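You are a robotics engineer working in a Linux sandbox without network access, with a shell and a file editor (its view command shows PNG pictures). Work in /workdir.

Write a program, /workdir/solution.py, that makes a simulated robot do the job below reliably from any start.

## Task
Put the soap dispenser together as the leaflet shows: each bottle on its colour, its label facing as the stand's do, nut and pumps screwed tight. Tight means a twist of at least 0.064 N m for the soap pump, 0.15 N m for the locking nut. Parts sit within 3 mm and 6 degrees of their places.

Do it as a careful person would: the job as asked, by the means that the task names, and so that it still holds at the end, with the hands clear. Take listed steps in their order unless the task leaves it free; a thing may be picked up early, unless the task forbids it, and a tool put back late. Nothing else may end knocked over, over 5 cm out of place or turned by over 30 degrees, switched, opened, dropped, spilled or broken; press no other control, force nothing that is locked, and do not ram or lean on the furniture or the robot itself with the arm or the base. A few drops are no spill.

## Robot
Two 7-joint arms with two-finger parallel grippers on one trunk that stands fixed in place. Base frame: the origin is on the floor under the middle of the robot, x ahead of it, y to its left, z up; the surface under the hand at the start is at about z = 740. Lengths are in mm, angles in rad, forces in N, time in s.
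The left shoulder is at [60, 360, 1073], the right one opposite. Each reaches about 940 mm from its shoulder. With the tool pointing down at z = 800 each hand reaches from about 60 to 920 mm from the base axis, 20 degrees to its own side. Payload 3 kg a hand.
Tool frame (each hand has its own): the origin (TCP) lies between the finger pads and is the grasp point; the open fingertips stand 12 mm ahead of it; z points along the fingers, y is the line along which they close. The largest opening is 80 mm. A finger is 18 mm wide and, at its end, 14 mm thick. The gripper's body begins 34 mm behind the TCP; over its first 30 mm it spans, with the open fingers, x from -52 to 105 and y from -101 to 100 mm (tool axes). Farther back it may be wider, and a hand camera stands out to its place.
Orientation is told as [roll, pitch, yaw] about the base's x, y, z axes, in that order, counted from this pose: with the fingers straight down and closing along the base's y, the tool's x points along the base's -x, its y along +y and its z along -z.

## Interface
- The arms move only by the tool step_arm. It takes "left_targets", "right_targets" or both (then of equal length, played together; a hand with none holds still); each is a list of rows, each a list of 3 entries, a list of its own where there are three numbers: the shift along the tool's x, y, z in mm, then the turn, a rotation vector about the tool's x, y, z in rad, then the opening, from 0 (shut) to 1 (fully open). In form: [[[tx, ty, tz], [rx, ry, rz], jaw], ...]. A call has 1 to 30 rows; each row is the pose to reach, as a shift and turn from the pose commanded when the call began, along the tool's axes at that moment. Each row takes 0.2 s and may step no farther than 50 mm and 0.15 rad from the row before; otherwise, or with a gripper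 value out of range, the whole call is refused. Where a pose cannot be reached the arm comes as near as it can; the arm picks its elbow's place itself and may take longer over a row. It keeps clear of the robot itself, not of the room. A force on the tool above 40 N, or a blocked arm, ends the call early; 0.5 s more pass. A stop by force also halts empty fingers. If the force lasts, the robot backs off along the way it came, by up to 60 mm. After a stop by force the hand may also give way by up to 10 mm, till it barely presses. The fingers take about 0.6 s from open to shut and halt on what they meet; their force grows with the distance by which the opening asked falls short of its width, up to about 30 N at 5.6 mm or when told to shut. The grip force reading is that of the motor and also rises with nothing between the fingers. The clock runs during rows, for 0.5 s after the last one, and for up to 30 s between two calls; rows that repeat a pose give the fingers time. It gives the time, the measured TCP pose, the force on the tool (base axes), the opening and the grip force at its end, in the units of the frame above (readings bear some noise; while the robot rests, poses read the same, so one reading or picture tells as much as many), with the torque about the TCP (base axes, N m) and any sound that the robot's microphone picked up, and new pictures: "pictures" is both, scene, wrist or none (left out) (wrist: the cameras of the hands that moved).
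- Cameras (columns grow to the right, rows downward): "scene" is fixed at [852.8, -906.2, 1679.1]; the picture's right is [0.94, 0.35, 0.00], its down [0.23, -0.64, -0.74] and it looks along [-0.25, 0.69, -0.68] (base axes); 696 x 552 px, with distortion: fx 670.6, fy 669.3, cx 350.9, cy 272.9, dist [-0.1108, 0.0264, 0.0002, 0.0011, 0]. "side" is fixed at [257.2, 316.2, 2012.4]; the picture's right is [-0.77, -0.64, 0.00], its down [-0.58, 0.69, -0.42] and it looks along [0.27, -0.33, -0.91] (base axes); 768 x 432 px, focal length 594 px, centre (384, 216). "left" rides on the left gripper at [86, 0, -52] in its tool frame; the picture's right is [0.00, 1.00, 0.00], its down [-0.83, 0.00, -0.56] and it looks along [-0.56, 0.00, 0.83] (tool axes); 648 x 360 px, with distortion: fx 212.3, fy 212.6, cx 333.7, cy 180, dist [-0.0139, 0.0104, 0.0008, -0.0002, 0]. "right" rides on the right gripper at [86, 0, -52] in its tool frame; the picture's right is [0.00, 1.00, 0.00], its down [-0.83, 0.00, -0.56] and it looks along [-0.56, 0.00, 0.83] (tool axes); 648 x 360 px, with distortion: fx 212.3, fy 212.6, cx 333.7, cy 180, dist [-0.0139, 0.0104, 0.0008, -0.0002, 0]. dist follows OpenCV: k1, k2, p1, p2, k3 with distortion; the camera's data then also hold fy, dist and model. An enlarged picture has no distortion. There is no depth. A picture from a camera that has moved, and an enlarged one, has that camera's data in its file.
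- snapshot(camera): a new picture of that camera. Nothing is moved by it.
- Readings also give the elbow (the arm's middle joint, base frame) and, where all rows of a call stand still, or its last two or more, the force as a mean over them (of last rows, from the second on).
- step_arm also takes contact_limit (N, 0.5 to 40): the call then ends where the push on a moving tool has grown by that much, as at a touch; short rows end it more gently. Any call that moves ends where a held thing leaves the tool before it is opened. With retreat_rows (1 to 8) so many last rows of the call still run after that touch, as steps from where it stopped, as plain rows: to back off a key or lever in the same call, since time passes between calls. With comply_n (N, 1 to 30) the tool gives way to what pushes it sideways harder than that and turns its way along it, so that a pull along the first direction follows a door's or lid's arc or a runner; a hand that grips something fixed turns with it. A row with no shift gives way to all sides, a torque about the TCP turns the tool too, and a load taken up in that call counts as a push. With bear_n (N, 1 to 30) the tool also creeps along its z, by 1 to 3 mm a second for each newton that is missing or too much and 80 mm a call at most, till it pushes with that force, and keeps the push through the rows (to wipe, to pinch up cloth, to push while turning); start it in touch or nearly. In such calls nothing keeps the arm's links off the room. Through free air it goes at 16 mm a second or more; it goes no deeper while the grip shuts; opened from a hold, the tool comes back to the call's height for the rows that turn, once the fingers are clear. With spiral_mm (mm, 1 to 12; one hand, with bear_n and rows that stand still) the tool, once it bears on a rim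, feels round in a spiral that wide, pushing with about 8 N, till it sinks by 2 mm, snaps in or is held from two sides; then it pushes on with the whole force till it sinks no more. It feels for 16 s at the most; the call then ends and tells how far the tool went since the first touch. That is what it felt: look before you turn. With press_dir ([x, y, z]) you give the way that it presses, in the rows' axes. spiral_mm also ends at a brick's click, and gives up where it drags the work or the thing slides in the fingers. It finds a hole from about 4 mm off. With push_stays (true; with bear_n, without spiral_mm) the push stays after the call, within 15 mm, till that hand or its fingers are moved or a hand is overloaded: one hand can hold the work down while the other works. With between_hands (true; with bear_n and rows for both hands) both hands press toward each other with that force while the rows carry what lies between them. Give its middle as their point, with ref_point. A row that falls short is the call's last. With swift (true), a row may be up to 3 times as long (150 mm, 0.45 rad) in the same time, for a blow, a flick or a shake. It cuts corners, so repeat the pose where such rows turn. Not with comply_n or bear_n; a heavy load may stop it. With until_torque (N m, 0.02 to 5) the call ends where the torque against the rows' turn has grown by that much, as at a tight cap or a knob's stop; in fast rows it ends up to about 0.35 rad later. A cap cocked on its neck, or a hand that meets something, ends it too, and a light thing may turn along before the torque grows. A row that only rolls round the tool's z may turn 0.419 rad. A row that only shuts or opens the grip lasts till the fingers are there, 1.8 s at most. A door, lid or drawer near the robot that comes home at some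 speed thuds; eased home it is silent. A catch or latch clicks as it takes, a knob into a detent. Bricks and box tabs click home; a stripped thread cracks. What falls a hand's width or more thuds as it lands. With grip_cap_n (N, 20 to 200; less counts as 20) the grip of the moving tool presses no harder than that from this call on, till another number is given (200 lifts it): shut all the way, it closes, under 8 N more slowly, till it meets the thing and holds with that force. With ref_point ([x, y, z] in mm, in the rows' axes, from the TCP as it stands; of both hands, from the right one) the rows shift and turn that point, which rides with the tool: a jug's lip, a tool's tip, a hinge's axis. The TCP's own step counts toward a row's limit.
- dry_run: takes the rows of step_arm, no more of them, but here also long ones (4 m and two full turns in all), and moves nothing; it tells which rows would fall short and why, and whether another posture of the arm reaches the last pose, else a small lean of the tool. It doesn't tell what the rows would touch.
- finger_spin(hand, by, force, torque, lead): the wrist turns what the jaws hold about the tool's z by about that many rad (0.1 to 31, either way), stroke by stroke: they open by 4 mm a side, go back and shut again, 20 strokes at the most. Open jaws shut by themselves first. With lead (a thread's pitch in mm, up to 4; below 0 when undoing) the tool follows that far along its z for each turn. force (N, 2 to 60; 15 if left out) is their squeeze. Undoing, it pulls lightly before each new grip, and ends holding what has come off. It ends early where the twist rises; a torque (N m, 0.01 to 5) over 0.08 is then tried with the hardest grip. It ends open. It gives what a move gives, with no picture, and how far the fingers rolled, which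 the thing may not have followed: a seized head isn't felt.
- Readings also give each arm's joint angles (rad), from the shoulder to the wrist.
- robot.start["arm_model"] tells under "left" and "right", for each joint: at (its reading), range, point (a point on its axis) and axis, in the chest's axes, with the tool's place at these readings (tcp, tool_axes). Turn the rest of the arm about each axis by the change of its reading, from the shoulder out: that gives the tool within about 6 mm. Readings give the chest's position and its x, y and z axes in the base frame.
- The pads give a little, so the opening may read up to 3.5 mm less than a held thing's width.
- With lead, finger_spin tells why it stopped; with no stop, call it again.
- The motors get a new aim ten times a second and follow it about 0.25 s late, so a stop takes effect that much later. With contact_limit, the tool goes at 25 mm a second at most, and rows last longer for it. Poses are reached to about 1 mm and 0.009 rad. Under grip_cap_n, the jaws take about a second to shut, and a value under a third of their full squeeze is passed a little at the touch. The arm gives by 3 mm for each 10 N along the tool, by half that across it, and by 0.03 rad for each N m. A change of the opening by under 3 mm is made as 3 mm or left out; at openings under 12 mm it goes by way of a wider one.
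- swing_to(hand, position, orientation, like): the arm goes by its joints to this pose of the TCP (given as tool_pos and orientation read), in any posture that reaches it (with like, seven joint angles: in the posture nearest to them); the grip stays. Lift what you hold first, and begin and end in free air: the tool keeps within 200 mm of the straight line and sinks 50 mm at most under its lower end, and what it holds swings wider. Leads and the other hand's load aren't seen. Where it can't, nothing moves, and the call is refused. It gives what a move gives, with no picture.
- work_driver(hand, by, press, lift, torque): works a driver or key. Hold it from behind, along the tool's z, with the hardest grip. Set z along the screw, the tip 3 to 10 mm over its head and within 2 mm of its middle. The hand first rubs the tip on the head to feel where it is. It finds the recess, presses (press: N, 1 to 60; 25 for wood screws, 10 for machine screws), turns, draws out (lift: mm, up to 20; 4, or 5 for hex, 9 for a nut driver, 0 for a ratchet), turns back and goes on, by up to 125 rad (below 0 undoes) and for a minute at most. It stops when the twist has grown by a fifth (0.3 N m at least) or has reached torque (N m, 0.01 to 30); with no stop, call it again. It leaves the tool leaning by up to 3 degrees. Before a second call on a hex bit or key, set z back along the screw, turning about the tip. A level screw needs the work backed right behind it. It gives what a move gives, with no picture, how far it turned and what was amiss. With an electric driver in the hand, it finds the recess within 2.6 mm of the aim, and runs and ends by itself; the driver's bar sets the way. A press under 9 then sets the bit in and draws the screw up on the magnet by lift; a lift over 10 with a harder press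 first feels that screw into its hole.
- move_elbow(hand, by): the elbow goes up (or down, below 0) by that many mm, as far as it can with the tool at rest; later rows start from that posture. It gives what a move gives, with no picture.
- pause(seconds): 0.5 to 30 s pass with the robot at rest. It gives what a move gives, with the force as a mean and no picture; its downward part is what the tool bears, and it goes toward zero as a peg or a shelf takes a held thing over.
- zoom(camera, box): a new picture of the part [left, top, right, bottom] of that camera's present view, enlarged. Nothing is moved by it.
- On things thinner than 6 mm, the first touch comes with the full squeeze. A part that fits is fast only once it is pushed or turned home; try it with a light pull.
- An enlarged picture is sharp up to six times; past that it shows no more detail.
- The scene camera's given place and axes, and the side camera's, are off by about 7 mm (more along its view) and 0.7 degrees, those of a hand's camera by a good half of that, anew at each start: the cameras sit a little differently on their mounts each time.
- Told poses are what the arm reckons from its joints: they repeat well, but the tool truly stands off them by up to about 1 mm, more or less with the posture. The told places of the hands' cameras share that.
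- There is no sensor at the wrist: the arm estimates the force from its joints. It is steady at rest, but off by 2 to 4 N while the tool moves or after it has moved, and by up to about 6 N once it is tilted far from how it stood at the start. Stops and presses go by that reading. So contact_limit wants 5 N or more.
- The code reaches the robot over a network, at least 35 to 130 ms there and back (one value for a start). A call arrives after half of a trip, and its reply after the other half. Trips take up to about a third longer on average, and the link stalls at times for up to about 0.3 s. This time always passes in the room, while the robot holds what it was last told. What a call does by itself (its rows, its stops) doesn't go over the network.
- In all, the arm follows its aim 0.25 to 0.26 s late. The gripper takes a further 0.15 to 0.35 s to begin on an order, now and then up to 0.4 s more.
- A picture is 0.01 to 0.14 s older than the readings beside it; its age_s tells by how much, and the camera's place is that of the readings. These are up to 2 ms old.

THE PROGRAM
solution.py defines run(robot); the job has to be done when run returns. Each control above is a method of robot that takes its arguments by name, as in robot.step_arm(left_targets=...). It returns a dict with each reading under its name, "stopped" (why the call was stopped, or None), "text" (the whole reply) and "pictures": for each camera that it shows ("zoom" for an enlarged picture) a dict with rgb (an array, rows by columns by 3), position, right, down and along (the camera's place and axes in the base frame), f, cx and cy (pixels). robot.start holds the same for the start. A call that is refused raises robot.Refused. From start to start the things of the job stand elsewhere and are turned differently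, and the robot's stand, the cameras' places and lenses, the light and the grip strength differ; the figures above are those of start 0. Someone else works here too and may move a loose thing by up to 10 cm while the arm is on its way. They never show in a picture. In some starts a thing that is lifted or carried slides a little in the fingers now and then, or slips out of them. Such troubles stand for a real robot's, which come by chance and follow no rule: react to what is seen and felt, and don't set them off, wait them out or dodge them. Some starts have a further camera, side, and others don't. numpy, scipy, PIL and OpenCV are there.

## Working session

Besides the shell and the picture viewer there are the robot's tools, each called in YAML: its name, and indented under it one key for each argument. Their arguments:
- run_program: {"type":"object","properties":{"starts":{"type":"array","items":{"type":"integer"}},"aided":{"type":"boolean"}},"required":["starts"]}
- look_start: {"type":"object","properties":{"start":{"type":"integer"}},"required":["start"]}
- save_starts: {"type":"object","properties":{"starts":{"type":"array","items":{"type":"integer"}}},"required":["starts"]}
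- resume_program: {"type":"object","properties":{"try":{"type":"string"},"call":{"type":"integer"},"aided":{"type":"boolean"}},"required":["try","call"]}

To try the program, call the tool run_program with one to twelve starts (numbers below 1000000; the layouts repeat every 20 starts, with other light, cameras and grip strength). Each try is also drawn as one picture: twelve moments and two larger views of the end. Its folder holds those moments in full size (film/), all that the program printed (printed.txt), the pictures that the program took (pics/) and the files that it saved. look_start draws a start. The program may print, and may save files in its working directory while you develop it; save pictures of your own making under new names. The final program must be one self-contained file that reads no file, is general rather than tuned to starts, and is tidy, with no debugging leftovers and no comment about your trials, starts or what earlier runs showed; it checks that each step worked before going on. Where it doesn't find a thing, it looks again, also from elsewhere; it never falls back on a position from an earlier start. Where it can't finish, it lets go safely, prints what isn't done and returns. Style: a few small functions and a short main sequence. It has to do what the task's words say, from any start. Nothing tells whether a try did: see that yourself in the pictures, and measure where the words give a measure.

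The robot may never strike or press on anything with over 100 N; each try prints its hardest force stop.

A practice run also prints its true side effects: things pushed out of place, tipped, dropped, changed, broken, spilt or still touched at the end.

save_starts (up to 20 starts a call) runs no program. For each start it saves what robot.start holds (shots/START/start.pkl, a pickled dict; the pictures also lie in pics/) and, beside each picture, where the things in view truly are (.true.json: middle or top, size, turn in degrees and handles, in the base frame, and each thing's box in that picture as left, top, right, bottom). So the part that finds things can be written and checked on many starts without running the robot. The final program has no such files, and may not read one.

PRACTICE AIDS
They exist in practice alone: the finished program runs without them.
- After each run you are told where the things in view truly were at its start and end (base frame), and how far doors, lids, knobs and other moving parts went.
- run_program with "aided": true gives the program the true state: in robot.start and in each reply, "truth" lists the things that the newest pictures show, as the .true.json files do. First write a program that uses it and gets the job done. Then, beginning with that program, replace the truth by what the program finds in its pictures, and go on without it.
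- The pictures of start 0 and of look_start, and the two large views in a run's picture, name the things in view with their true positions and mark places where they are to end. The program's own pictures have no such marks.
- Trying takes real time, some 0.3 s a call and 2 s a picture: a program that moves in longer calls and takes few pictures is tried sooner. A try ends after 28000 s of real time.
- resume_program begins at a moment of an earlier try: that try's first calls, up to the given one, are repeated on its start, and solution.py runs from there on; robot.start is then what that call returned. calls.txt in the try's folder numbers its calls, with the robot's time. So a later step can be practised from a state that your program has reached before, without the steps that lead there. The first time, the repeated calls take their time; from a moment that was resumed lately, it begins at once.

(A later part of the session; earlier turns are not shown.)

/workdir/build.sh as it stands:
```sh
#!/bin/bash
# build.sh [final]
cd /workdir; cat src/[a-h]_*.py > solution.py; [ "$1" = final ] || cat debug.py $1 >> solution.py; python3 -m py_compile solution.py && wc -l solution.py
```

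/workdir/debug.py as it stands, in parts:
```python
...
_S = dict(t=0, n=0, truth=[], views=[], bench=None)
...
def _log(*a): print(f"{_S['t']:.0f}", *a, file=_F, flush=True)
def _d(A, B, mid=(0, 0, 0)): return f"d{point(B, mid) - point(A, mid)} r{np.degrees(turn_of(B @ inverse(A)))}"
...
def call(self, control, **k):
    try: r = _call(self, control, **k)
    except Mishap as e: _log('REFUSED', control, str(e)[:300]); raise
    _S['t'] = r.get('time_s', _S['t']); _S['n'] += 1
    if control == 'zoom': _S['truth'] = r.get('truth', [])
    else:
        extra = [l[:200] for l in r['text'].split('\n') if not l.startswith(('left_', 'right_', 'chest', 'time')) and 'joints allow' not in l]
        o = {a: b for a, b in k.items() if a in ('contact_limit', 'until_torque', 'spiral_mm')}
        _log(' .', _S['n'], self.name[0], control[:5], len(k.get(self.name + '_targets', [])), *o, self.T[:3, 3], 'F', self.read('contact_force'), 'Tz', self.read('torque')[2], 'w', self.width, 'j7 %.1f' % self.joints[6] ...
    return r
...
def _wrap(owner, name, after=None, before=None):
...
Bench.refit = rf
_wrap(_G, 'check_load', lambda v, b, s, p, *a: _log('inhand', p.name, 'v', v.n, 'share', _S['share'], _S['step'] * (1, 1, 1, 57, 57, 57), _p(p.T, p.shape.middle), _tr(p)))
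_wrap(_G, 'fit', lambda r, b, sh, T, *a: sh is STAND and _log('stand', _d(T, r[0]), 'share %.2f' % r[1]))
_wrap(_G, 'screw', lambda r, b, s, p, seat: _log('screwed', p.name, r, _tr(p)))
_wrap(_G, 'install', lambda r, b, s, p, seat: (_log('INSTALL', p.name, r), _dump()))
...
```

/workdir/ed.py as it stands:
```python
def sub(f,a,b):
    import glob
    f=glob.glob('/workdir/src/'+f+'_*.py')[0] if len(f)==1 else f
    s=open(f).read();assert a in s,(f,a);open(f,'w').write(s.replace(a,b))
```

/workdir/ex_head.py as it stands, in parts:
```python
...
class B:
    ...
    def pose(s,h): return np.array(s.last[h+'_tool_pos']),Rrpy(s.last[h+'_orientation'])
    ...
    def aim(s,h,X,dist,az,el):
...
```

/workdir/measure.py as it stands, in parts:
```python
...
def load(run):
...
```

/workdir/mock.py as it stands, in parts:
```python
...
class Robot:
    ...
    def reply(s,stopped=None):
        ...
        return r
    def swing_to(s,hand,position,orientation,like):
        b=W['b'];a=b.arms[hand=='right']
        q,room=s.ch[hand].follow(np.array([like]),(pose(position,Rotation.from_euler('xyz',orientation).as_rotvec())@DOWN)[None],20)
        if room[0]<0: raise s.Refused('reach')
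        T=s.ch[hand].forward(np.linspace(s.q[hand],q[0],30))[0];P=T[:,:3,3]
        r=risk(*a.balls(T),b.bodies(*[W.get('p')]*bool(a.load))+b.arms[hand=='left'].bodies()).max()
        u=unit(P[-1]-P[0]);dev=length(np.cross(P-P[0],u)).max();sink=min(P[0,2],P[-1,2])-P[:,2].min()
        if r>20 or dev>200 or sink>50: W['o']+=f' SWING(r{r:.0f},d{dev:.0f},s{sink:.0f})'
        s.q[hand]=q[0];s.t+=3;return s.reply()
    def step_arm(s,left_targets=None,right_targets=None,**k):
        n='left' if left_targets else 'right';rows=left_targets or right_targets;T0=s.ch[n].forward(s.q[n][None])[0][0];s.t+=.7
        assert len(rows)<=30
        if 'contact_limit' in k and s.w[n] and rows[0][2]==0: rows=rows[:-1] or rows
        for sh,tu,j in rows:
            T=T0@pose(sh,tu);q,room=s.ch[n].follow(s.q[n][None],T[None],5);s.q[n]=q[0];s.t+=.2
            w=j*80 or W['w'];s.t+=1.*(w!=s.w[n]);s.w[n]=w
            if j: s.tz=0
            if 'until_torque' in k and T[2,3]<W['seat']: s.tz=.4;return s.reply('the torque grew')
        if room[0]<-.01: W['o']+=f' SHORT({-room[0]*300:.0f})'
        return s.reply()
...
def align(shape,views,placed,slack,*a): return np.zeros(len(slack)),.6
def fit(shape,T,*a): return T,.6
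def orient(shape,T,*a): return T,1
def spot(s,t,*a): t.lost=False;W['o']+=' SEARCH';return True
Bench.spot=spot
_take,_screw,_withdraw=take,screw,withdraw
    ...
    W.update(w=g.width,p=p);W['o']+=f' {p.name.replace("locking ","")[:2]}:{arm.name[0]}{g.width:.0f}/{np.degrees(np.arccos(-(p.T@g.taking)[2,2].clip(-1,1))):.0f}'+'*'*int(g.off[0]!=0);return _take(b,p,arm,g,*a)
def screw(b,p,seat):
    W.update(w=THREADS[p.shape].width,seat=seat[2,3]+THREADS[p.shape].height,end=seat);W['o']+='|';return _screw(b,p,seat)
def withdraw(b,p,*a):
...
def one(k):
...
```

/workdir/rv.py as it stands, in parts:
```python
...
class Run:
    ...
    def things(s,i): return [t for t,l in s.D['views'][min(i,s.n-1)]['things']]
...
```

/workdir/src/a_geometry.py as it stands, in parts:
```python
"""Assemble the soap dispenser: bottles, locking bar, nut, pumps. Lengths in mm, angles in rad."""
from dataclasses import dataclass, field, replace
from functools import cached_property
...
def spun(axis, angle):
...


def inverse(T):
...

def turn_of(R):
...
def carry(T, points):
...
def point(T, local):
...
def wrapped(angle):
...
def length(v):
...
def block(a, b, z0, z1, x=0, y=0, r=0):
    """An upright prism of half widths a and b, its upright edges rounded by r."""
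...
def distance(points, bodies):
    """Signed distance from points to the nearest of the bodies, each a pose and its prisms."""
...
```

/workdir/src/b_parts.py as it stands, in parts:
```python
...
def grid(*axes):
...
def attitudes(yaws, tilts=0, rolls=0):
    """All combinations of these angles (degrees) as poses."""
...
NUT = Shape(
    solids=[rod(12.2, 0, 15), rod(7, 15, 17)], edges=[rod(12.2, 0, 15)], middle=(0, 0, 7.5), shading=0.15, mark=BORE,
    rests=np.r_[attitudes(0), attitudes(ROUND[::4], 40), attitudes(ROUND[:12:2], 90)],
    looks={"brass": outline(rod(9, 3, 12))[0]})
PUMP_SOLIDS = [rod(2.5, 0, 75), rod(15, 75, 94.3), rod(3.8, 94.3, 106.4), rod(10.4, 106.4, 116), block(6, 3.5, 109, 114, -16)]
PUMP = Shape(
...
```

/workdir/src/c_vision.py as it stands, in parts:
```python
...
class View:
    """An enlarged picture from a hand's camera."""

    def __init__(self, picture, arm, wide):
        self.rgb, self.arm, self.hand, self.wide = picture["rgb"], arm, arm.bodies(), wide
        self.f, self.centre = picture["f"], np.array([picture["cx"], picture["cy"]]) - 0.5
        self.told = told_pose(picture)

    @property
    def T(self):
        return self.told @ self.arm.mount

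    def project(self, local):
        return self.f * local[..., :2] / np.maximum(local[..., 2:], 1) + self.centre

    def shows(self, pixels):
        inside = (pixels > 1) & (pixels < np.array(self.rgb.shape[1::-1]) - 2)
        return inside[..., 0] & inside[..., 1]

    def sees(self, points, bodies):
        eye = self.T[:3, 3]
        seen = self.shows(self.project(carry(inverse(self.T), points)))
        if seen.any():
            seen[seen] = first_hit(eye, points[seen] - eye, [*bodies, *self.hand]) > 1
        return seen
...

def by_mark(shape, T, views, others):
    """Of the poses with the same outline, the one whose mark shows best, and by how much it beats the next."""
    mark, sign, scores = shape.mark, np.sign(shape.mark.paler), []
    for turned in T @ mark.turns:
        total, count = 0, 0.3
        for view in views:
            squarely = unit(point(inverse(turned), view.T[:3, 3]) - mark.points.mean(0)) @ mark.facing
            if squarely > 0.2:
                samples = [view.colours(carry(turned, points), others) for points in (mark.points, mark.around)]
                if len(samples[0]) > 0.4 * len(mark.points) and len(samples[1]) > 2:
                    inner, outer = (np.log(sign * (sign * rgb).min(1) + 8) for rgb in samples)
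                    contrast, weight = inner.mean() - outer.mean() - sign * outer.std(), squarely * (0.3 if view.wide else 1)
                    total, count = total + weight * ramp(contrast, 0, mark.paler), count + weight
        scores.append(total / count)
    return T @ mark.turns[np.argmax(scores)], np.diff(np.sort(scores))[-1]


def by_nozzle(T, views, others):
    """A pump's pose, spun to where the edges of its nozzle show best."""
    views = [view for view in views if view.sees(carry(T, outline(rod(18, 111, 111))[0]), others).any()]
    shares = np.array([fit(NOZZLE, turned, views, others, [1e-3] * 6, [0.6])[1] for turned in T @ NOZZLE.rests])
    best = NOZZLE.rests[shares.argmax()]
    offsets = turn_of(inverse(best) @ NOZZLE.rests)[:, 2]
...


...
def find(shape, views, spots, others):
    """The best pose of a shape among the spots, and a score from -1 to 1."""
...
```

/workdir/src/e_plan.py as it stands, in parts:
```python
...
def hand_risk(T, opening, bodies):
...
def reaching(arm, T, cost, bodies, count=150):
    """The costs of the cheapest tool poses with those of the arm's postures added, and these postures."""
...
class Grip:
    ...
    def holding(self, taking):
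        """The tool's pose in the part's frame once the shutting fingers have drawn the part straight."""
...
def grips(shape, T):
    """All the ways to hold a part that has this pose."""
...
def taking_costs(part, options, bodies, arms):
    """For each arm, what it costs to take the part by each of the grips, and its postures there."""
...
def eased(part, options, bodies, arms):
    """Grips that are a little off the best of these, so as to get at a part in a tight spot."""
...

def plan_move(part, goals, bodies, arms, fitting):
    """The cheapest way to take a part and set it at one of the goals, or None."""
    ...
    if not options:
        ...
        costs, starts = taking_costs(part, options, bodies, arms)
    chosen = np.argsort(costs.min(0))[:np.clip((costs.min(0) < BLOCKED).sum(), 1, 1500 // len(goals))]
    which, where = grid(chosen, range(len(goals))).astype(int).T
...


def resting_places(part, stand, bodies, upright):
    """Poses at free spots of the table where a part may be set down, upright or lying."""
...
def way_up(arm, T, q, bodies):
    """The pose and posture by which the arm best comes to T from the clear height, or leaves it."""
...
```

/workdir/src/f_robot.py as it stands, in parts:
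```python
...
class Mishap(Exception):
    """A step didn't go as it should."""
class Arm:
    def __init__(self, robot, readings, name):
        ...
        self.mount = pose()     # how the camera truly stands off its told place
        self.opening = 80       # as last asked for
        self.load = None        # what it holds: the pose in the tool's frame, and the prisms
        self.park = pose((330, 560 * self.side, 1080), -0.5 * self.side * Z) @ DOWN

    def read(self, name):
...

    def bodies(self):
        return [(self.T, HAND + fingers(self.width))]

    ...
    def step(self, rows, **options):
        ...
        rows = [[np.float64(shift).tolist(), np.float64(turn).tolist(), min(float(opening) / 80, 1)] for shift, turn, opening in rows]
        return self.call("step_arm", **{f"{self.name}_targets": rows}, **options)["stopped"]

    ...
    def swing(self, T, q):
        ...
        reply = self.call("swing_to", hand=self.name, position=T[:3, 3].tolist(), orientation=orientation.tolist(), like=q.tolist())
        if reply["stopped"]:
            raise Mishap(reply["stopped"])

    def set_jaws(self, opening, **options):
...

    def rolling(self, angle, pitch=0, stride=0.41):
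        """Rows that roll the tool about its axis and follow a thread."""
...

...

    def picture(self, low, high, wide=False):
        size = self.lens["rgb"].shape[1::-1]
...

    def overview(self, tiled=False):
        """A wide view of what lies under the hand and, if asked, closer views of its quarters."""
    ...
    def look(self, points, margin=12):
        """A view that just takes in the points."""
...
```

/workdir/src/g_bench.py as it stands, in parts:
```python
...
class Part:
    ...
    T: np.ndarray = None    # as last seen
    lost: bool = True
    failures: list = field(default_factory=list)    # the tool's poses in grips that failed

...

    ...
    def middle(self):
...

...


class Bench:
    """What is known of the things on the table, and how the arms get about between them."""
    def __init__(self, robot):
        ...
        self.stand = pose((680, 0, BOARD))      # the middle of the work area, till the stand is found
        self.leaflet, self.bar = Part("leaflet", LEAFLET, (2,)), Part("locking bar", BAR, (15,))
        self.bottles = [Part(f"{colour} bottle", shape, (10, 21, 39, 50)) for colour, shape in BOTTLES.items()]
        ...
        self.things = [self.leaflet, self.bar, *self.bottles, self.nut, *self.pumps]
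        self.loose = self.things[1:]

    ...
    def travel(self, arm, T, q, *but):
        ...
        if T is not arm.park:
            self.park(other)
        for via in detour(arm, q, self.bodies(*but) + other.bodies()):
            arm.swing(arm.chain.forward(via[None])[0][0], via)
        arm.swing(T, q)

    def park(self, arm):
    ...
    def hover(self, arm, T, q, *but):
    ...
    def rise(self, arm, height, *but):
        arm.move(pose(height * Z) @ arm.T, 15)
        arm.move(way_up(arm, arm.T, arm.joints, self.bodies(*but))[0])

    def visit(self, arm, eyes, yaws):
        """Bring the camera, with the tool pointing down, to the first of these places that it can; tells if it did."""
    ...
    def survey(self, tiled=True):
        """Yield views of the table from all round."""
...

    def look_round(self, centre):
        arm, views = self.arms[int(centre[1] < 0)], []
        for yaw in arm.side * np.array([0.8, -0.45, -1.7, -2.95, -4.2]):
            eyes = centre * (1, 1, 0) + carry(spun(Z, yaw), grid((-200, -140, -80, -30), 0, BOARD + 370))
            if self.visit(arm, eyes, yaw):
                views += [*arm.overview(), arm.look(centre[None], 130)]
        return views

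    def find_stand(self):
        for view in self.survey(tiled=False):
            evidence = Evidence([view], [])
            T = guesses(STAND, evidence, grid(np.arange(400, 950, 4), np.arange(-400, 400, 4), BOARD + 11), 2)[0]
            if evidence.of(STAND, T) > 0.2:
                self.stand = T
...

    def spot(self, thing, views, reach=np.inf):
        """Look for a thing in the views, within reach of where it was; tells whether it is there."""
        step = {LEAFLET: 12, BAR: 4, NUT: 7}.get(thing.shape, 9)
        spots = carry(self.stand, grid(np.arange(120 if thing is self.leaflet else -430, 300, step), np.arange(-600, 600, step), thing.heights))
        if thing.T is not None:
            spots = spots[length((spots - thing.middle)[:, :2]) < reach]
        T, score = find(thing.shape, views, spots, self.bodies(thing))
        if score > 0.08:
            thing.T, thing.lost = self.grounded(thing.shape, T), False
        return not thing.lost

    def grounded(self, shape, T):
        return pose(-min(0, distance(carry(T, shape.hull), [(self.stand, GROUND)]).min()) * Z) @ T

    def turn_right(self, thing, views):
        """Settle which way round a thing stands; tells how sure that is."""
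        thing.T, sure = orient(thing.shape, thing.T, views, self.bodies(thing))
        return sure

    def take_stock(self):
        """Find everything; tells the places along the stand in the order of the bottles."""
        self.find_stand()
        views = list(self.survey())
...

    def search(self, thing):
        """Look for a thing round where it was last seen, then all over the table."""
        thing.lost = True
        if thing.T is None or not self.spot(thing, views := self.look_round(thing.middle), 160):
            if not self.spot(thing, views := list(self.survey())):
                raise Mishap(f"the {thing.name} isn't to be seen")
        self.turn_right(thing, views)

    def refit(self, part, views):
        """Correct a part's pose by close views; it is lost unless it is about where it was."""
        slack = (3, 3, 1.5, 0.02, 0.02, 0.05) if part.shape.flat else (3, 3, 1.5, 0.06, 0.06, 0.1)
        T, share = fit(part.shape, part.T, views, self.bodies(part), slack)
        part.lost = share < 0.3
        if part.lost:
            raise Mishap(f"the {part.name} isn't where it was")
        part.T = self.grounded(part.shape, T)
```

```bash
cd /workdir && python3 - <<'EOF'
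from ed import sub
import re
def between(f,a,b,new):
    import glob
    f=glob.glob('src/'+f+'_*.py')[0];s=open(f).read();i=s.index(a);j=s.index(b,i) if b else len(s);open(f,'w').write(s[:i]+new+s[j:])
open('ed.py','a').write('''def between(f,a,b,new):
    import glob
    f=glob.glob('/workdir/src/'+f+'_*.py')[0];s=open(f).read();i=s.index(a);j=s.index(b,i) if b else len(s);open(f,'w').write(s[:i]+new+s[j:])
''')
sub('b','block(6, 3.5, 109, 114, -16)','block(6, 4, 109, 115, -16)')
sub('b','edges=[rod(12.2, 0, 15)]','edges=[rod(11.7, 0, 15)]')
# arm
sub('f','''        self.opening = 80       # as last asked for
''','''        self.aim, self.opening = self.T, 80     # as last asked for
''')
sub('f','''    def bodies(self):''','''    @property
    def twist(self):
        return self.read("torque")[2]

    @property
    def wound(self):
        return self.chain.wound(self.joints)

    def bodies(self):''')
between('f','        return self.call("step_arm"','    def swing','''        stopped = self.call("step_arm", **{f"{self.name}_targets": rows}, **options)["stopped"]
        self.aim = self.aim @ pose(*rows[-1][:2])
        if stopped or "bear_n" in options or self.short_of(self.aim):
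            self.aim = self.T
        return stopped

    def short_of(self, T):
        return length(self.T[:3, 3] - T[:3, 3]) > 3 or length(turn_of(inverse(self.T) @ T)) > 0.05

    def play(self, rows):
        if stopped := self.step(rows):
            raise Mishap(stopped)

    def gliding(self, T, stride):
        """Rows that lead straight to T by that many mm each."""
        way = inverse(self.aim) @ T
        shift, turn = way[:3, 3], turn_of(way)
        count = min(int(max(length(shift) / stride, length(turn) / 0.12)) + 1, 30)
        return [(shift * i / count, turn * i / count, self.opening) for i in range(1, count + 1)]

    def rolling(self, angle, advance=0):
        """Rows that roll the tool clockwise about its axis and advance along it."""
        return [(share * advance * Z, share * angle * Z, self.opening) for share in np.linspace(0, 1, int(abs(angle) / 0.41) + 2)[1:]]

    def move(self, T, stride=30):
        self.play(self.gliding(T, stride))

    def feel(self, T, stride):
        """Go straight toward T as far as the first touch; tells whether there was one."""
        return self.step(self.gliding(T, stride), contact_limit=7)

    def lower(self, T, stride):
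        """Feel down to T from straight above it."""
        self.move(pose((self.aim - T)[2, 3] * Z) @ T, 10)
        self.feel(T, stride)

''')
sub('f','''        if reply["stopped"]:
            raise''','''        self.aim = self.T if reply["stopped"] or self.short_of(T) else T
        if reply["stopped"]:
            raise''')
between('f','    def rolling(self, angle, pitch=0','    def picture','''    def regrip(self, back):
        """Let go, roll back by that angle and take hold again."""
        wide, rows = self.width + 10, self.rolling(-back)
        self.play([(0 * Z, 0 * Z, wide), *((shift, turn, wide) for shift, turn, _ in rows), rows[-1]])

''')
# plan
between('e','def plan_move','    chosen = np.argsort(costs','''def access(part, bodies, arms):
    """What it costs at least to take a part, up to the cost of a blocked grip."""
    return min(next(taking_costs(part, grips(part.shape, part.T), bodies, arms)).min(), BLOCKED)


def plan_move(part, goals, bodies, arms, fitting):
    """The cheapest way to take a part and set it at one of the goals, or None."""
    options = [grip for grip in grips(part.shape, part.T)
               if (grip.firm or not fitting) and (goals[:, 2, :3] @ grip.T[:3, 2]).min(initial=0) < -0.25]
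    if not options:
        return None
    costs, starts = taking_costs(part, options, bodies, arms)
    if costs.min() > 16 and not fitting:
        options = eased(part, options, bodies, arms)
        costs, starts = taking_costs(part, options, bodies, arms)
''')
# bench
sub('g','''    lost: bool = True
''','''    seat: np.ndarray = None
    lost: bool = True
''')
sub('g','''            self.park(other)
''','''            self.park(other)
        if arm.T[2, 3] < CLEAR - 20:
            self.rise(arm, 0, *but)
''')
between('g','    def look_round','    def find_stand','''    def look_round(self, centre):
        arm, views = self.arms[int(centre[1] < 0)], []
        for yaw in arm.side * np.array([0.8, -0.45, -1.7, -2.95, -4.2]):
            eyes = centre * (1, 1, 0) + carry(spun(Z, yaw), grid((-200, -140, -80, -30), 0, BOARD + 370))
            if self.visit(arm, eyes, yaw):
                views += [*arm.overview(), arm.look(centre[None], 130)]
        return views

    def look_from_front(self, part):
        arm = min(self.arms, key=lambda arm: length(arm.T[:3, 3] - part.middle))
        return [arm.look(part.hull)] if self.visit(arm, part.middle + grid(-200, 0, (210, 260)), 0) else []

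''')
between('g','    def spot','    def grounded','''    def spot(self, thing, views, reach=np.inf):
        """Look for a thing in the views, within reach of where it was; tells whether it is there."""
        step, others = {LEAFLET: 12, BAR: 4, NUT: 7}.get(thing.shape, 9), self.bodies(thing)
        heights = thing.heights if thing.T is None or thing.shape.flat else range(-2, 145, 9)
        spots = carry(self.stand, grid(np.arange(120 if thing is self.leaflet else -430, 300, step), np.arange(-600, 600, step), heights))
        if thing.T is not None:
            spots = spots[length((spots - thing.middle)[:, :2]) < reach]
            spots = spots[abs(distance(spots, others) - 30) < 29]
        T, score = find(thing.shape, views, spots, others) if len(spots) else (None, -1)
        if score > 0.08:
            thing.T, thing.lost = self.grounded(thing.shape, T), False
        return not thing.lost

    def spot_at_seat(self, thing, views):
        """Tells whether a thing is at its seat, where others hide much of it."""
        if thing.seat is not None:
            T, share = fit(thing.shape, thing.seat @ pose(3 * Z), views, self.bodies(thing))
            if share > 0.5:
                thing.T, thing.lost = T, False
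        return not thing.lost

''')
between('g','    def search',None,'''    def search(self, thing):
        """Look for a thing round where it was last seen, then all over the table."""
        thing.lost = True
        views = [] if thing.T is None else self.look_round(thing.middle.clip(None, (np.inf, np.inf, BOARD + 60)))
        if not (views and (self.spot(thing, views, 200) or self.spot_at_seat(thing, views))):
            if not self.spot(thing, views := list(self.survey())):
                raise Mishap(f"the {thing.name} isn't to be seen")
        self.turn_right(thing, views)

    def refit(self, part, views):
        """Correct a part's pose by close views; it is lost unless the last one shows it about where it was."""
        slack = (3, 3, 1.5, 0.02, 0.02, 0.05) if part.shape.flat else (3, 3, 1.5, 0.06, 0.06, 0.1)
        T, _ = fit(part.shape, part.T, views, self.bodies(part), slack)
        part.lost = shown(part.shape, T, views[-1:], self.bodies(part)) < 0.33
        if part.lost:
            raise Mishap(f"the {part.name} isn't where it was")
        part.T = self.grounded(part.shape, T)
''')
sub('g','Part("locking bar", BAR, (15,))','Part("locking bar", BAR, (15, 4))')
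sub('c','''def by_mark(''','''def shown(shape, T, views, others, spread=0.4):
    """The share of a shape's edges that show where this pose puts them."""
    return fit(shape, T, views, others, [1e-3] * 6, [spread])[1]


def by_mark(''')
sub('c','fit(NOZZLE, turned, views, others, [1e-3] * 6, [0.6])[1]','shown(NOZZLE, turned, views, others, 0.6)')
open('src/h_work.py','w').write('''

# ---------------------------------------------------------------- taking and putting

def close_in(bench, arm, part, tool_at, q):
    """Bring the open hand round a part, looking at it on the way; tool_at gives the tool's pose for the part's.

    Gives the views, or nothing if they show that there is no room for the hand.
    """
    bench.hover(arm, NEAR @ tool_at(part.T), q)
    views = [arm.look(part.hull)]
    bench.refit(part, views)
    arm.move(NEAR @ tool_at(part.T), 10)
    views.append(arm.look(part.hull))
    bench.refit(part, views)
    tool = tool_at(part.T)
    if hand_risk(tool[None], arm.opening, bench.bodies(part))[0] > BLOCKED + 50:
        return bench.rise(arm, 0)
    arm.lower(tool, 5)
    if arm.short_of(tool):
        raise Mishap(f"the hand met something on its way to the {part.name}")
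    return views


def take(bench, part, arm, grip):
    """Shut the hand on the part that it stands round, and lift it."""
    held = inverse(grip.holding(inverse(part.T) @ arm.T))
    arm.set_jaws(0)
    if arm.width < 0.8 or abs(arm.width - grip.width) > (4.5 if grip.firm else 12):
        raise Mishap(f"the fingers didn't get hold of the {part.name}")
    arm.load = held, part.shape.solids
    bench.rise(arm, 95 if part.shape is PUMP and part.T[2, 2] > 0.7 else 45, part)


def check_load(part, arm):
    """See whether the part has slid in the fingers, and how it sits there now."""
    tool, held = arm.T, arm.load[0]
    part.T = tool @ held
    step, share = align(part.shape, [arm.look(part.hull)], lambda step, view: (tool @ pose(step[..., :3], step[..., 3:]) @ held, view.T),
                        (1.5, 0.5, 1.5, 0.01, 0.08, 0.01), (4, 3, 2, 2, 1.4, 1, 0.7, 0.5, 0.4))
    if arm.width < 0.8 or share < 0.3:
        raise Mishap(f"the {part.name} has slipped")
    seen = pose(step[:3], step[3:]) @ held
    if length(carry(tool @ seen, part.shape.hull) - part.hull).max() > 2:
        part.T, arm.load = tool @ seen, (seen, part.shape.solids)


def put(bench, part, arm, goal, q, fitting):
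    """Set the held part down at the goal, let go and look at it."""
    above = pose(105 * Z) if fitting and part.shape is PUMP else NEAR
    bench.hover(arm, above @ goal @ inverse(arm.load[0]), q, part)
    check_load(part, arm)
    arm.move(above @ goal @ inverse(arm.load[0]), 12)
    check_load(part, arm)
    tool = goal @ inverse(arm.load[0])
    arm.lower(pose((-2.5 if fitting else -7) * Z) @ tool, 3.5)
    if fitting and arm.T[2, 3] > tool[2, 3] + 3.2:
        check_load(part, arm)
        tool = goal @ inverse(arm.load[0])
        arm.step([(0 * Z, 0 * Z, 0)] * 3, bear_n=8, spiral_mm=4, press_dir=(-arm.T[2, :3]).tolist())
        if arm.T[2, 3] > tool[2, 3] + 3.2:
            raise Mishap(f"the {part.name} doesn't go in")
    part.T, arm.load = arm.T @ arm.load[0], None
    arm.set_jaws(arm.width + 9)
    withdraw(bench, part, arm)


def withdraw(bench, part, arm):
    """Take the open hand away from a part, looking at it on the way."""
    arm.move(arm.aim @ pose(-30 * Z), 10)
    arm.move(pose(20 * Z) @ arm.aim)
    views = [arm.look(part.hull)]
    bench.rise(arm, 0)
    views.append(arm.look(part.hull))
    bench.refit(part, views)
    T, sure = orient(part.shape, part.T, views, bench.bodies(part))
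    if sure > 0.6 and part.shape is not NUT:
        part.T = T


def recover(bench, part, arm, origin, q):
    """After a mishap, put back what the hand still holds and leave it empty in free air."""
    arm.set_jaws(arm.opening)
    if arm.load and arm.width > 0.8:
        try:
            bench.rise(arm, max(0, CLEAR - 20 - carry(arm.T @ arm.load[0], part.shape.hull)[:, 2].min()), part)
            return put(bench, part, arm, origin, q, False)
        except Mishap:
            if arm.load:
                arm.feel(pose(-200 * Z) @ arm.T, 7)
    if arm.load:
        part.T, arm.load = arm.T @ arm.load[0], None
    arm.set_jaws(max(arm.opening, arm.width + 9 * (arm.opening == 0)))
    bench.rise(arm, np.clip(CLEAR - arm.T[2, 3], 0, 45))


def shift(bench, part, goals, fitting):
    """Move a part to the handiest of the goals; tells whether there was a way to try."""
    move = plan_move(part, goals, bench.bodies(part), bench.arms, fitting)
    if move:
        arm, grip, origin = move.arm, move.grip, part.T
        arm.set_jaws(grip.opening, grip_cap_n=200)
        try:
            if close_in(bench, arm, part, lambda T: T @ grip.taking, move.postures[0]):
                origin = part.T
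                take(bench, part, arm, grip)
                put(bench, part, arm, move.goal, move.postures[1], fitting)
        except Mishap:
            part.failures.append(origin @ grip.taking)
            recover(bench, part, arm, origin, move.postures[0])
            part.lost = True
            raise
    return bool(move)


def set_out(bench, part):
    """Move a part to an open place or, if the hand can't get at it, one of the loose parts near it."""
    for thing in sorted(bench.loose, key=lambda thing: length(thing.middle - part.middle)):
        for upright in (False,) if thing.shape is PUMP else (True, False):
            if length(thing.middle - part.middle) < 220 and shift(
                    bench, thing, resting_places(thing, bench.stand, bench.bodies(thing), upright), False):
                return
    bench.search(part)


def sits_at(part, goals, play=0.0):
    """Whether a part is at one of the goals, or at most by the play below it."""
    ends = np.array([part.shape.middle]) if len(goals) > 2 else part.shape.hull
    off = carry(part.T, ends) - carry(goals, ends)
    off[..., 2] -= off[..., 2].clip(-play, 0)
    return not part.lost and part.T[2, 2] > 0.99 and length(off).mean(1).min() < 3.5


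def bring(bench, part, goals, play=0.0):
    """Make one move that brings a part nearer to one of the goals; tells whether it is there."""
    if not sits_at(part, goals, play) and not shift(bench, part, goals, True):
        set_out(bench, part)
    return sits_at(part, goals, play)


# ---------------------------------------------------------------- screwing

@dataclass
class Thread:
    turns: int
    stroke: float       # how far the hand goes back for a new grip
    height: float       # of the tool on the part
    width: float
    squeeze: float      # N
    tight: float        # N m, with a margin over what is asked


THREADS = {NUT: Thread(6, 1.5 * np.pi, 15.5, 24, 200, 0.22), PUMP: Thread(2, np.pi, 90, 30, 20, 0.13)}
TRAVEL = 6      # how far a nut or a pump goes down its thread
WRIST = 2.4     # how far the wrist is turned from the middle of its range


def aim_nozzle(arm, angle):
    """Lift a pump just off its thread, spin it clockwise and set it back: it ends up pointing the way it is set on."""
    rest = arm.aim[2, 3]
    if not arm.feel(pose(6 * Z) @ arm.aim, 2):
        arm.play(arm.rolling(wrapped(arm.wound + angle) - arm.wound))
    arm.feel(pose((rest - 0.5 - arm.aim[2, 3]) * Z) @ arm.aim, 2)


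def run_down(arm, thread, lowest):
    """Turn the held part in quick strokes till just short of the thread's end, or till it resists twice running."""
    whole, stops = 2 * np.pi * thread.turns, 0
    left = whole - 0.15
    while left > 0.05 and stops < 2:
        if WRIST - arm.wound < min(left, 0.8):
            arm.regrip(thread.stroke)
        before, stroke = arm.wound, min(left, WRIST + 0.2 - arm.wound)
        advance = np.clip(arm.aim[2, 3] - lowest, 0, TRAVEL * stroke / whole)
        stops = stops + 1 if arm.step(arm.rolling(stroke, advance), until_torque=0.25) else 0
        left -= arm.wound - before if stops else stroke


def tighten(arm, thread):
    """Twist the held part by small steps till the torque rises, and let go; tells whether the torque let go of was enough."""
    readings = [arm.twist]
    while arm.twist - min(readings[-8:]) < thread.tight + 0.06 and len(readings) < 24:
        if arm.wound > WRIST + (0.3 if len(readings) > 1 else -0.7):
            arm.regrip(np.pi)
        arm.play(arm.rolling(0.06))
        readings.append(arm.twist)
    arm.set_jaws(thread.width + 14)
    return readings[-1] - arm.twist > thread.tight


def screw(bench, part):
    """Screw down a nut or a pump that rests on its thread; tells whether it is tight and at its seat."""
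    thread, seat = THREADS[part.shape], part.seat
    holds = pose(thread.height * Z) @ attitudes((0, 180) if part.shape is PUMP else ROUND[::2], 180)

    def upright(T):
        return pose(point(T, part.shape.middle), np.arctan2(T[1, 0], T[0, 0]) * Z) @ pose(np.negative(part.shape.middle))

    options = []
    for arm in bench.arms:
        cost, q = reaching(arm, upright(part.T) @ holds, np.full(len(holds), length(arm.T[:3, 3] - part.middle) / 300), bench.bodies())
        options += [(cost[i] + 0.3 * arm.chain.wound(q[i]), arm, holds[i], q[i]) for i in range(len(holds))]
    _, arm, hold, q = min(options, key=lambda option: option[0])
    arm.set_jaws(thread.width + 14, grip_cap_n=thread.squeeze)
    try:
        if not (views := close_in(bench, arm, part, lambda T: upright(T) @ hold, q)):
            return False
        arm.set_jaws(0)
        if part.shape is PUMP and part.T[2, 3] > seat[2, 3] + TRAVEL / 2:
            bench.turn_right(part, views)
            aim_nozzle(arm, turn_of(inverse(seat) @ upright(part.T))[2])
        for attempt in range(4):
            if attempt % 2 == 0:
                run_down(arm, thread, seat[2, 3] + thread.height - 1)
            if tight := tighten(arm, thread):
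                break
            arm.set_jaws(0)
        else:
            raise Mishap(f"the {part.name} doesn't get tight")
    except Mishap:
        recover(bench, part, arm, part.T, q)
        raise
    part.T = pose((seat[2, 3] - part.T[2, 3]) * Z) @ part.T
    withdraw(bench, part, arm)
    return sits_at(part, seat @ attitudes(ROUND))


# ---------------------------------------------------------------- the job

def make_way(bench, part):
    """Set a part out now if those that are fitted before it would bar the way to it; tells whether it is free."""
    earlier = bench.loose[:bench.loose.index(part)]
    bare = bench.bodies(part, *earlier)
    later = access(part, bare + [(other.seat, other.shape.solids) for other in earlier], bench.arms)
    if later < 12 or later < min(access(part, bare, bench.arms) + 5, BLOCKED):
        return True
    set_out(bench, part)
    return False


def install(bench, part):
    """Take the next step in fitting a part; tells whether it is done."""
    if part.shape in THREADS:
        return bring(bench, part, part.seat @ pose(TRAVEL * Z) @ attitudes(ROUND), TRAVEL) and screw(bench, part)
    if part.shape is BAR:
        return bring(bench, part, part.seat @ attitudes((0, 180)))
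    if bring(bench, part, part.seat[None]) and bench.turn_right(part, bench.look_from_front(part)) < 0.3:
        bench.search(part)
    return sits_at(part, part.seat[None])


def allot_seats(bench, places):
    """Give each part its seat; of the pumps, those that are easier to get at come first."""
    bench.loose[-3:] = sorted(bench.pumps, key=lambda pump: BLOCKED if pump.lost else access(pump, bench.bodies(pump), bench.arms))
    seats = [*((0, y, 10.4) for y in places), (0, 0, 98.9), (0, -118, 114), *((0, y, 41.4) for y in PLACES)]
    for part, seat in zip(bench.loose, seats):
        part.seat = bench.stand @ pose(seat)


def persist(bench, step, part, tries=12):
    """Repeat a step till it tells that it is done, looking for whatever gets lost on the way."""
    trouble = "it takes too many moves"
    for _ in range(tries):
        try:
            for thing in bench.things:
                if thing.lost:
                    bench.search(thing)
            if step(bench, part):
                return
        except Mishap as mishap:
            trouble = mishap
    raise Mishap(f"at the {part.name}: {trouble}")


def run(robot):
    bench = Bench(robot)
    try:
        allot_seats(bench, bench.take_stock())
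        for part in bench.loose[1:]:
            persist(bench, make_way, part)
        while bench.loose:
            persist(bench, install, bench.loose[0])
            del bench.loose[0]
        print("The dispenser is assembled.")
    except Mishap as mishap:
        print(f"Stopped {mishap}. Not fitted: {', '.join(part.name for part in bench.loose)}.")
    for arm in bench.arms:
        with suppress(Mishap):
            bench.park(arm)
''')
sub('h','if tight := tighten','if tighten')
sub('a','from dataclasses','from contextlib import suppress\nfrom dataclasses')
sub('g','''        arm.move(pose(height * Z) @ arm.T, 15)
        arm.move(way_up(arm, arm.T,''','''        if height:
            arm.move(pose(height * Z) @ arm.aim, 15)
        arm.move(way_up(arm, arm.aim,''')
# debug + mock
sub('debug.py',"lambda v, b, s, p, *a: _log('inhand', p.name, 'v', v.n,","lambda v, b, p, *a: _log('inhand', p.name, 'v', len(_S['views']) - 1,")
sub('debug.py',"""_wrap(_G, 'fit', lambda r, b, sh, T, *a: sh is STAND and _log('stand', _d(T, r[0]), 'share %.2f' % r[1]))\n""","_wrap(Bench, 'spot_at_seat', lambda r, b, s, t, *a: _log('atseat', t.name, r, _S['share']))\n_wrap(_G, 'tighten', lambda r, b, *a: _log('TIGHTEN', r))\n")
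sub('debug.py',"lambda r, b, s, p, seat:","lambda r, b, s, p:")
sub('debug.py',"*o, self.T[:3, 3],","*o, self.T[:3, 3], 'e', self.T[:3, 3] - ((self.aim @ pose(*k[self.name + '_targets'][-1][:2]))[:3, 3] if control == 'step_arm' else k['position']),")
sub('mock.py',"def screw(b,p,seat):\n","def screw(b,p):\n    seat=p.seat\n")
sub('mock.py',"_screw(b,p,seat)","_screw(b,p)")
sub('mock.py',"if 'until_torque' in k and T[2,3]<W['seat']: s.tz=.4;return s.reply('the torque grew')","if len(rows)==1 and abs(tu[2]-.06)<1e-6: s.tz=.4")
EOF
./build.sh && timeout 560 python3 mock.py 2>&1 | cut -c1-330
```

```text
1455 solution.py
0 ba:r52/0 ye:l42/0 bl:l42/55 gr:l42/0 nu:r24/3|||||||||||| MISHAP(at the locking nut: it takes too many mo) Stopped at the locking nut: it takes too many moves. Not fitted: locking nut, pump, pump, pump. sim288 pics99 cpu12
1 gr:l42/6* ba:l52/0 ye:l42/0 bl:l42/55 gr:l42/55 nu:l24/2| pu:l30/35|||||||||||| MISHAP(at the pump: it takes too many moves) Stopped at the pump: it takes too many moves. Not fitted: pump, pump, pump. sim452 pics115 cpu18
2 nu:l24/16 ba:l52/0 ye:l42/0 bl:l42/25 bl:l42/0 gr:l42/0 nu:r24/0| pu:r41/1* pu:l30/45||||||||||| MISHAP(at the pump: it takes too many moves) Stopped at the pump: it takes too many moves. Not fitted: pump, pump, pump. sim545 pics125 cpu18
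3 ba:r52/0 ba:l52/0 ye:r42/0 bl:r42/0 gr:l42/0 nu:r24/2| pu:r30/25|||||||||||| MISHAP(at the pump: it takes too many moves) Stopped at the pump: it takes too many moves. Not fitted: pump, pump, pump. SWING(r304,d39,s0) sim498 pics115 cpu15
5 ba:r52/0 ba:l52/0 ye:l42/36 ye:l42/0 bl:l42/0 gr:l42/0 nu:l24/2| pu:l30/15 pu:l30/25||||||||||| MISHAP(at the pump: it takes too many moves) Stopped at the pump: it takes too many moves. Not fitted: pump, pump, pump. sim504 pics125 cpu13
4 ba:r52/0 ba:l52/4* MISHAP(the left arm refused: reach) SEARCH ba:l52/6* ba:r52/0 ye:l42/0 bl:l42/0 gr:l42/0 nu:r24/17| pu:l30/25 pu:l30/35||||||||||| MISHAP(at the pump: it takes too many moves) Stopped at the pump: it takes too many moves. Not fitted: pump, pump, pump. sim592 pics141 cpu21
6 ba:r52/0 ba:r52/0 ye:r42/0 bl:l42/55 gr:l42/0 nu:l24/36| pu:l30/16|||||||||||| MISHAP(at the pump: it takes too many moves) Stopped at the pump: it takes too many moves. Not fitted: pump, pump, pump. sim478 pics115 cpu11
8 nu:r24/4* ba:r52/0 ye:l42/0 bl:l42/0 gr:r42/0 nu:r24/45|||||||||||| MISHAP(at the locking nut: it takes too many mo) Stopped at the locking nut: it takes too many moves. Not fitted: locking nut, pump, pump, pump. sim327 pics105 cpu13
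7 nu:l24/5 ba:l52/0 ye:l42/0 bl:l42/0 gr:l42/0 nu:l24/35| pu:l30/21| pu:l5/3 pu:l30/0 pu:l30/0 pu:l30/0 pu:l30/0 pu:l30/0 pu:l30/0 pu:l30/0 pu:l30/0 pu:l30/0 pu:l30/0 pu:l30/0 MISHAP(at the pump: it takes too many moves) Stopped at the pump: it takes too many moves. Not fitted: pump, pump. sim825 pics167 cpu24
9 pu:l41/16 ba:r52/0 ye:r42/16 bl:l42/0 gr:l42/1 nu:l24/26| pu:l30/45|||||||||||| MISHAP(at the pump: it takes too many moves) Stopped at the pump: it takes too many moves. Not fitted: pump, pump, pump. sim494 pics115 cpu13
10 ba:r52/0 ye:l42/0 bl:l42/0 gr:l42/1 nu:l24/35| pu:r41/30 pu:r30/15 SWING(r175,d64,s0)||||||||||| MISHAP(at the pump: it takes too many moves) Stopped at the pump: it takes too many moves. Not fitted: pump, pump, pump. sim449 pics113 cpu13
11 pu:l41/15 pu:r30/75 pu:r30/4* ba:r52/0 ye:l42/0 bl:l42/26 bl:l42/0 gr:l42/1 nu:r24/22|||||||||||| MISHAP(at the locking nut: it takes too many mo) Stopped at the locking nut: it takes too many moves. Not fitted: locking nut, pump, pump, pump. sim437 pics123 cpu12
12 pu:r45/15 ba:l52/0 ye:r42/0 bl:l42/20 bl:r42/0 gr:l42/0 nu:r24/21|||||||||||| MISHAP(at the locking nut: it takes too many mo) Stopped at the locking nut: it takes too many moves. Not fitted: locking nut, pump, pump, pump. sim379 pics111 cpu12
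13 ba:r52/0 ba:r52/0 ye:l42/26 SHORT(72) bl:l42/0 gr:l42/1 nu:l24/1| pu:r30/25|||||||||||| MISHAP(at the pump: it takes too many moves) Stopped at the pump: it takes too many moves. Not fitted: pump, pump, pump. sim450 pics115 cpu9
15 ba:r52/0 ba:l52/0 ba:r52/0 ye:l42/0 bl:l42/1 gr:l42/45 nu:l24/32| pu:r30/25|||||||||||| MISHAP(at the pump: it takes too many moves) Stopped at the pump: it takes too many moves. Not fitted: pump, pump, pump. sim500 pics121 cpu10
14 ba:r52/0 ba:r52/0 ye:l42/0 bl:l42/0 gr:l42/0 nu:l24/2| pu:r41/15 pu:r30/45 SWING(r217,d37,s0)||||||||||| MISHAP(at the pump: it takes too many moves) Stopped at the pump: it takes too many moves. Not fitted: pump, pump, pump. SWING(r233,d60,s0) sim498 pics119 cpu15
16 nu:r24/9 ba:l52/0 ye:r42/36 ye:l42/0 bl:l42/20 gr:l42/0 nu:r24/0|||||||||||| MISHAP(at the locking nut: it takes too many mo) Stopped at the locking nut: it takes too many moves. Not fitted: locking nut, pump, pump, pump. sim380 pics111 cpu14
17 pu:r13/5* ba:r52/0 ye:l42/8 bl:r42/0 gr:r42/0 nu:r24/2|||||||||||| MISHAP(at the locking nut: it takes too many mo) Stopped at the locking nut: it takes too many moves. Not fitted: locking nut, pump, pump, pump. sim325 pics105 cpu14
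19 pu:l41/15 ba:l52/0 ye:r42/35 bl:l42/0 gr:l42/0 nu:l24/45|||||||||||| MISHAP(at the locking nut: it takes too many mo) Stopped at the locking nut: it takes too many moves. Not fitted: locking nut, pump, pump, pump. sim347 pics105 cpu11
18 ba:r52/0 ba:r52/0 ye:l42/0 bl:r42/0 gr:l42/1 nu:l24/1| pu:r30/5|||||||||||| MISHAP(at the pump: it takes too many moves) Stopped at the pump: it takes too many moves. Not fitted: pump, pump, pump. sim463 pics115 cpu15
```

```bash
cd /workdir && python3 - <<'EOF'
from ed import *
sub('g','self.loose = self.things[1:]','self.loose = [*self.bottles, self.bar, self.nut, *self.pumps]     # in the order in which they are fitted')
between('h','def screw(bench, part):','    arm.set_jaws(thread.width + 14, grip','''def upright(part):
    """A part's pose with its lean taken out."""
    return pose(part.middle, np.arctan2(part.T[1, 0], part.T[0, 0]) * Z) @ pose(np.negative(part.shape.middle))


def plan_screwing(bench, part, thread):
    """The best arm to screw a part, its tool's pose in the part's frame, and its posture."""
    holds = pose(thread.height * Z) @ attitudes((0, 40, 140, 180, 220, 320), 180)
    tools, options = upright(part) @ holds, []
    for arm in bench.arms:
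        cost, q = reaching(arm, tools, hand_risk(tools, thread.width + 14, bench.bodies(part)), bench.bodies())
        cost += 0.3 * arm.chain.wound(q) + length(arm.T[:3, 3] - part.middle) / 300
        options.append((cost.min(), arm, holds[cost.argmin()], q[cost.argmin()]))
    return min(options, key=lambda option: option[0])[1:]


def screw(bench, part):
    """Screw down a nut or a pump that rests on its thread; tells whether it is tight and at its seat."""
    thread, seat = THREADS[part.shape], part.seat
    arm, hold, q = plan_screwing(bench, part, thread)
''')
sub('h','lambda T: upright(T) @ hold','lambda: upright(part) @ hold')
sub('h','upright(part.T))[2]','upright(part))[2]')
sub('h','lambda T: T @ grip.taking','lambda: part.T @ grip.taking')
sub('h','tool_at(part.T)','tool_at()')
sub('h',"tool_at gives the tool's pose for the part's.","tool_at gives the tool's pose for where the part is.")
EOF
./build.sh && timeout 560 python3 mock.py 2>&1 | cut -c1-230
```

```text
1462 solution.py
0 ye:l42/0 bl:l42/35 bl:l42/0 gr:l42/0 ba:r52/0 nu:r24/3| pu:r30/4| pu:r41/30 pu:r30/45| pu:r41/30 pu:r30/45|  sim638 pics127 cpu18
1 gr:l42/6* ye:l42/0 bl:l42/35 bl:l42/0 gr:l42/45 gr:l42/0 ba:l52/0 nu:l24/2| pu:l30/25| pu:r30/25 pu:r30/45| pu:r41/15 pu:r30/15|  sim720 pics139 cpu24
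2 nu:l24/16 pu:r45/1 ye:l42/0 bl:l42/25 bl:l42/0 gr:l42/0 ba:l52/0 nu:r24/0| pu:l30/45| pu:r13/0 pu:r30/45| pu:r30/45|  sim752 pics133 cpu19
3 ye:r42/0 bl:r42/0 gr:l42/0 ba:r52/0 nu:r24/2| pu:r30/25| pu:l30/0 pu:r30/45| pu:l41/15 pu:r30/45|  sim656 pics121 cpu15
4 ye:l42/0 bl:l42/0 gr:l42/0 ba:r52/0 nu:r24/17| pu:l30/25 pu:l30/25| pu:r41/30 pu:r30/45| pu:r41/1 pu:r30/45|  sim663 pics127 cpu15
5 ye:l42/26 bl:l42/0 gr:l42/0 ba:l52/0 nu:l24/2| pu:l30/15 pu:l30/45| pu:r41/0 pu:r30/45| pu:r41/30 pu:r30/35|  sim655 pics127 cpu12
6 ye:r42/0 bl:r42/15 bl:r42/0 gr:l42/0 ba:r52/0 nu:l24/36| pu:r30/16| pu:r30/5| pu:r30/16|  sim611 pics115 cpu11
7 ye:l42/0 bl:l42/0 gr:l42/0 ba:l52/0 nu:l24/5| pu:l30/21| pu:l5/3 pu:r30/45| pu:r41/30 pu:r30/45|  sim645 pics121 cpu12
9 pu:l41/16 ye:r42/16 bl:l42/0 gr:l42/1 ba:l52/0 nu:l24/46| pu:l30/45| pu:r30/15| pu:l30/45|  sim616 pics115 cpu9
8 nu:r24/4* ye:l42/0 bl:l42/0 gr:r42/0 ba:l52/0 nu:r24/0| pu:r30/1| pu:r41/30 pu:r30/45| pu:r48/30 pu:r30/45|  sim657 pics127 cpu11
10 ye:l42/0 bl:l42/0 gr:l42/1 ba:r52/0 nu:l24/35| pu:r41/30 pu:r30/15| pu:r41/30 pu:r30/45| pu:r41/4 pu:r30/45|  sim678 pics127 cpu10
11 pu:l41/15 pu:r30/4* ye:l42/0 bl:l42/36 gr:l42/1 ba:l52/0 nu:r24/22| pu:l30/0 pu:l30/35| pu:r30/45| pu:l30/45|  sim706 pics127 cpu12
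12 pu:r45/15 ye:l42/0 bl:r42/20 bl:r42/0 gr:l42/0 ba:r52/0 nu:r24/21| pu:r5/0 pu:r30/45| pu:r41/15 pu:r30/45| pu:r30/45|  sim695 pics133 cpu11
13 ye:l42/26 bl:l42/0 gr:l42/1 ba:l52/0 nu:l24/1| pu:r30/45| pu:r30/14| pu:r41/2 pu:r30/45|  sim585 pics115 cpu9
15 ye:l42/0 bl:l42/1 gr:l42/35 gr:l42/0 ba:l52/0 nu:l24/32| pu:r30/25| pu:r30/43| pu:r41/15 pu:r30/45|  sim620 pics121 cpu10
14 ba:r52/0 pu:r13/1 ye:l42/0 bl:l42/0 gr:l42/0 ba:r52/0 nu:r24/2| pu:r41/0 pu:l30/45| pu:r41/30 pu:r30/45| pu:r30/55|  sim687 pics133 cpu11
17 ba:r52/0 pu:r13/5* ye:l42/0 bl:r42/0 gr:r22/0 ba:r52/0 nu:r24/2| pu:l30/24| pu:r41/30 pu:r30/45| pu:r30/45|  sim660 pics127 cpu11
16 nu:r24/9 ye:r42/36 ye:l42/0 bl:l42/0 gr:l42/0 gr:l42/8 ba:l52/0 nu:r24/0| pu:l30/26| pu:r30/35 pu:l30/45| pu:r30/45|  sim718 pics133 cpu12
18 ye:l42/0 bl:r42/0 gr:l42/1 ba:l52/0 nu:l24/1| pu:r30/5| pu:r41/30 pu:r30/45| pu:r13/14 pu:r30/15|  sim634 pics121 cpu10
19 pu:l41/15 ye:r42/35 bl:l42/0 gr:l42/0 ba:l52/0 nu:l24/45| pu:l5/0 pu:r30/45| pu:r30/45| pu:r41/15 pu:r30/45|  sim696 pics127 cpu11
```

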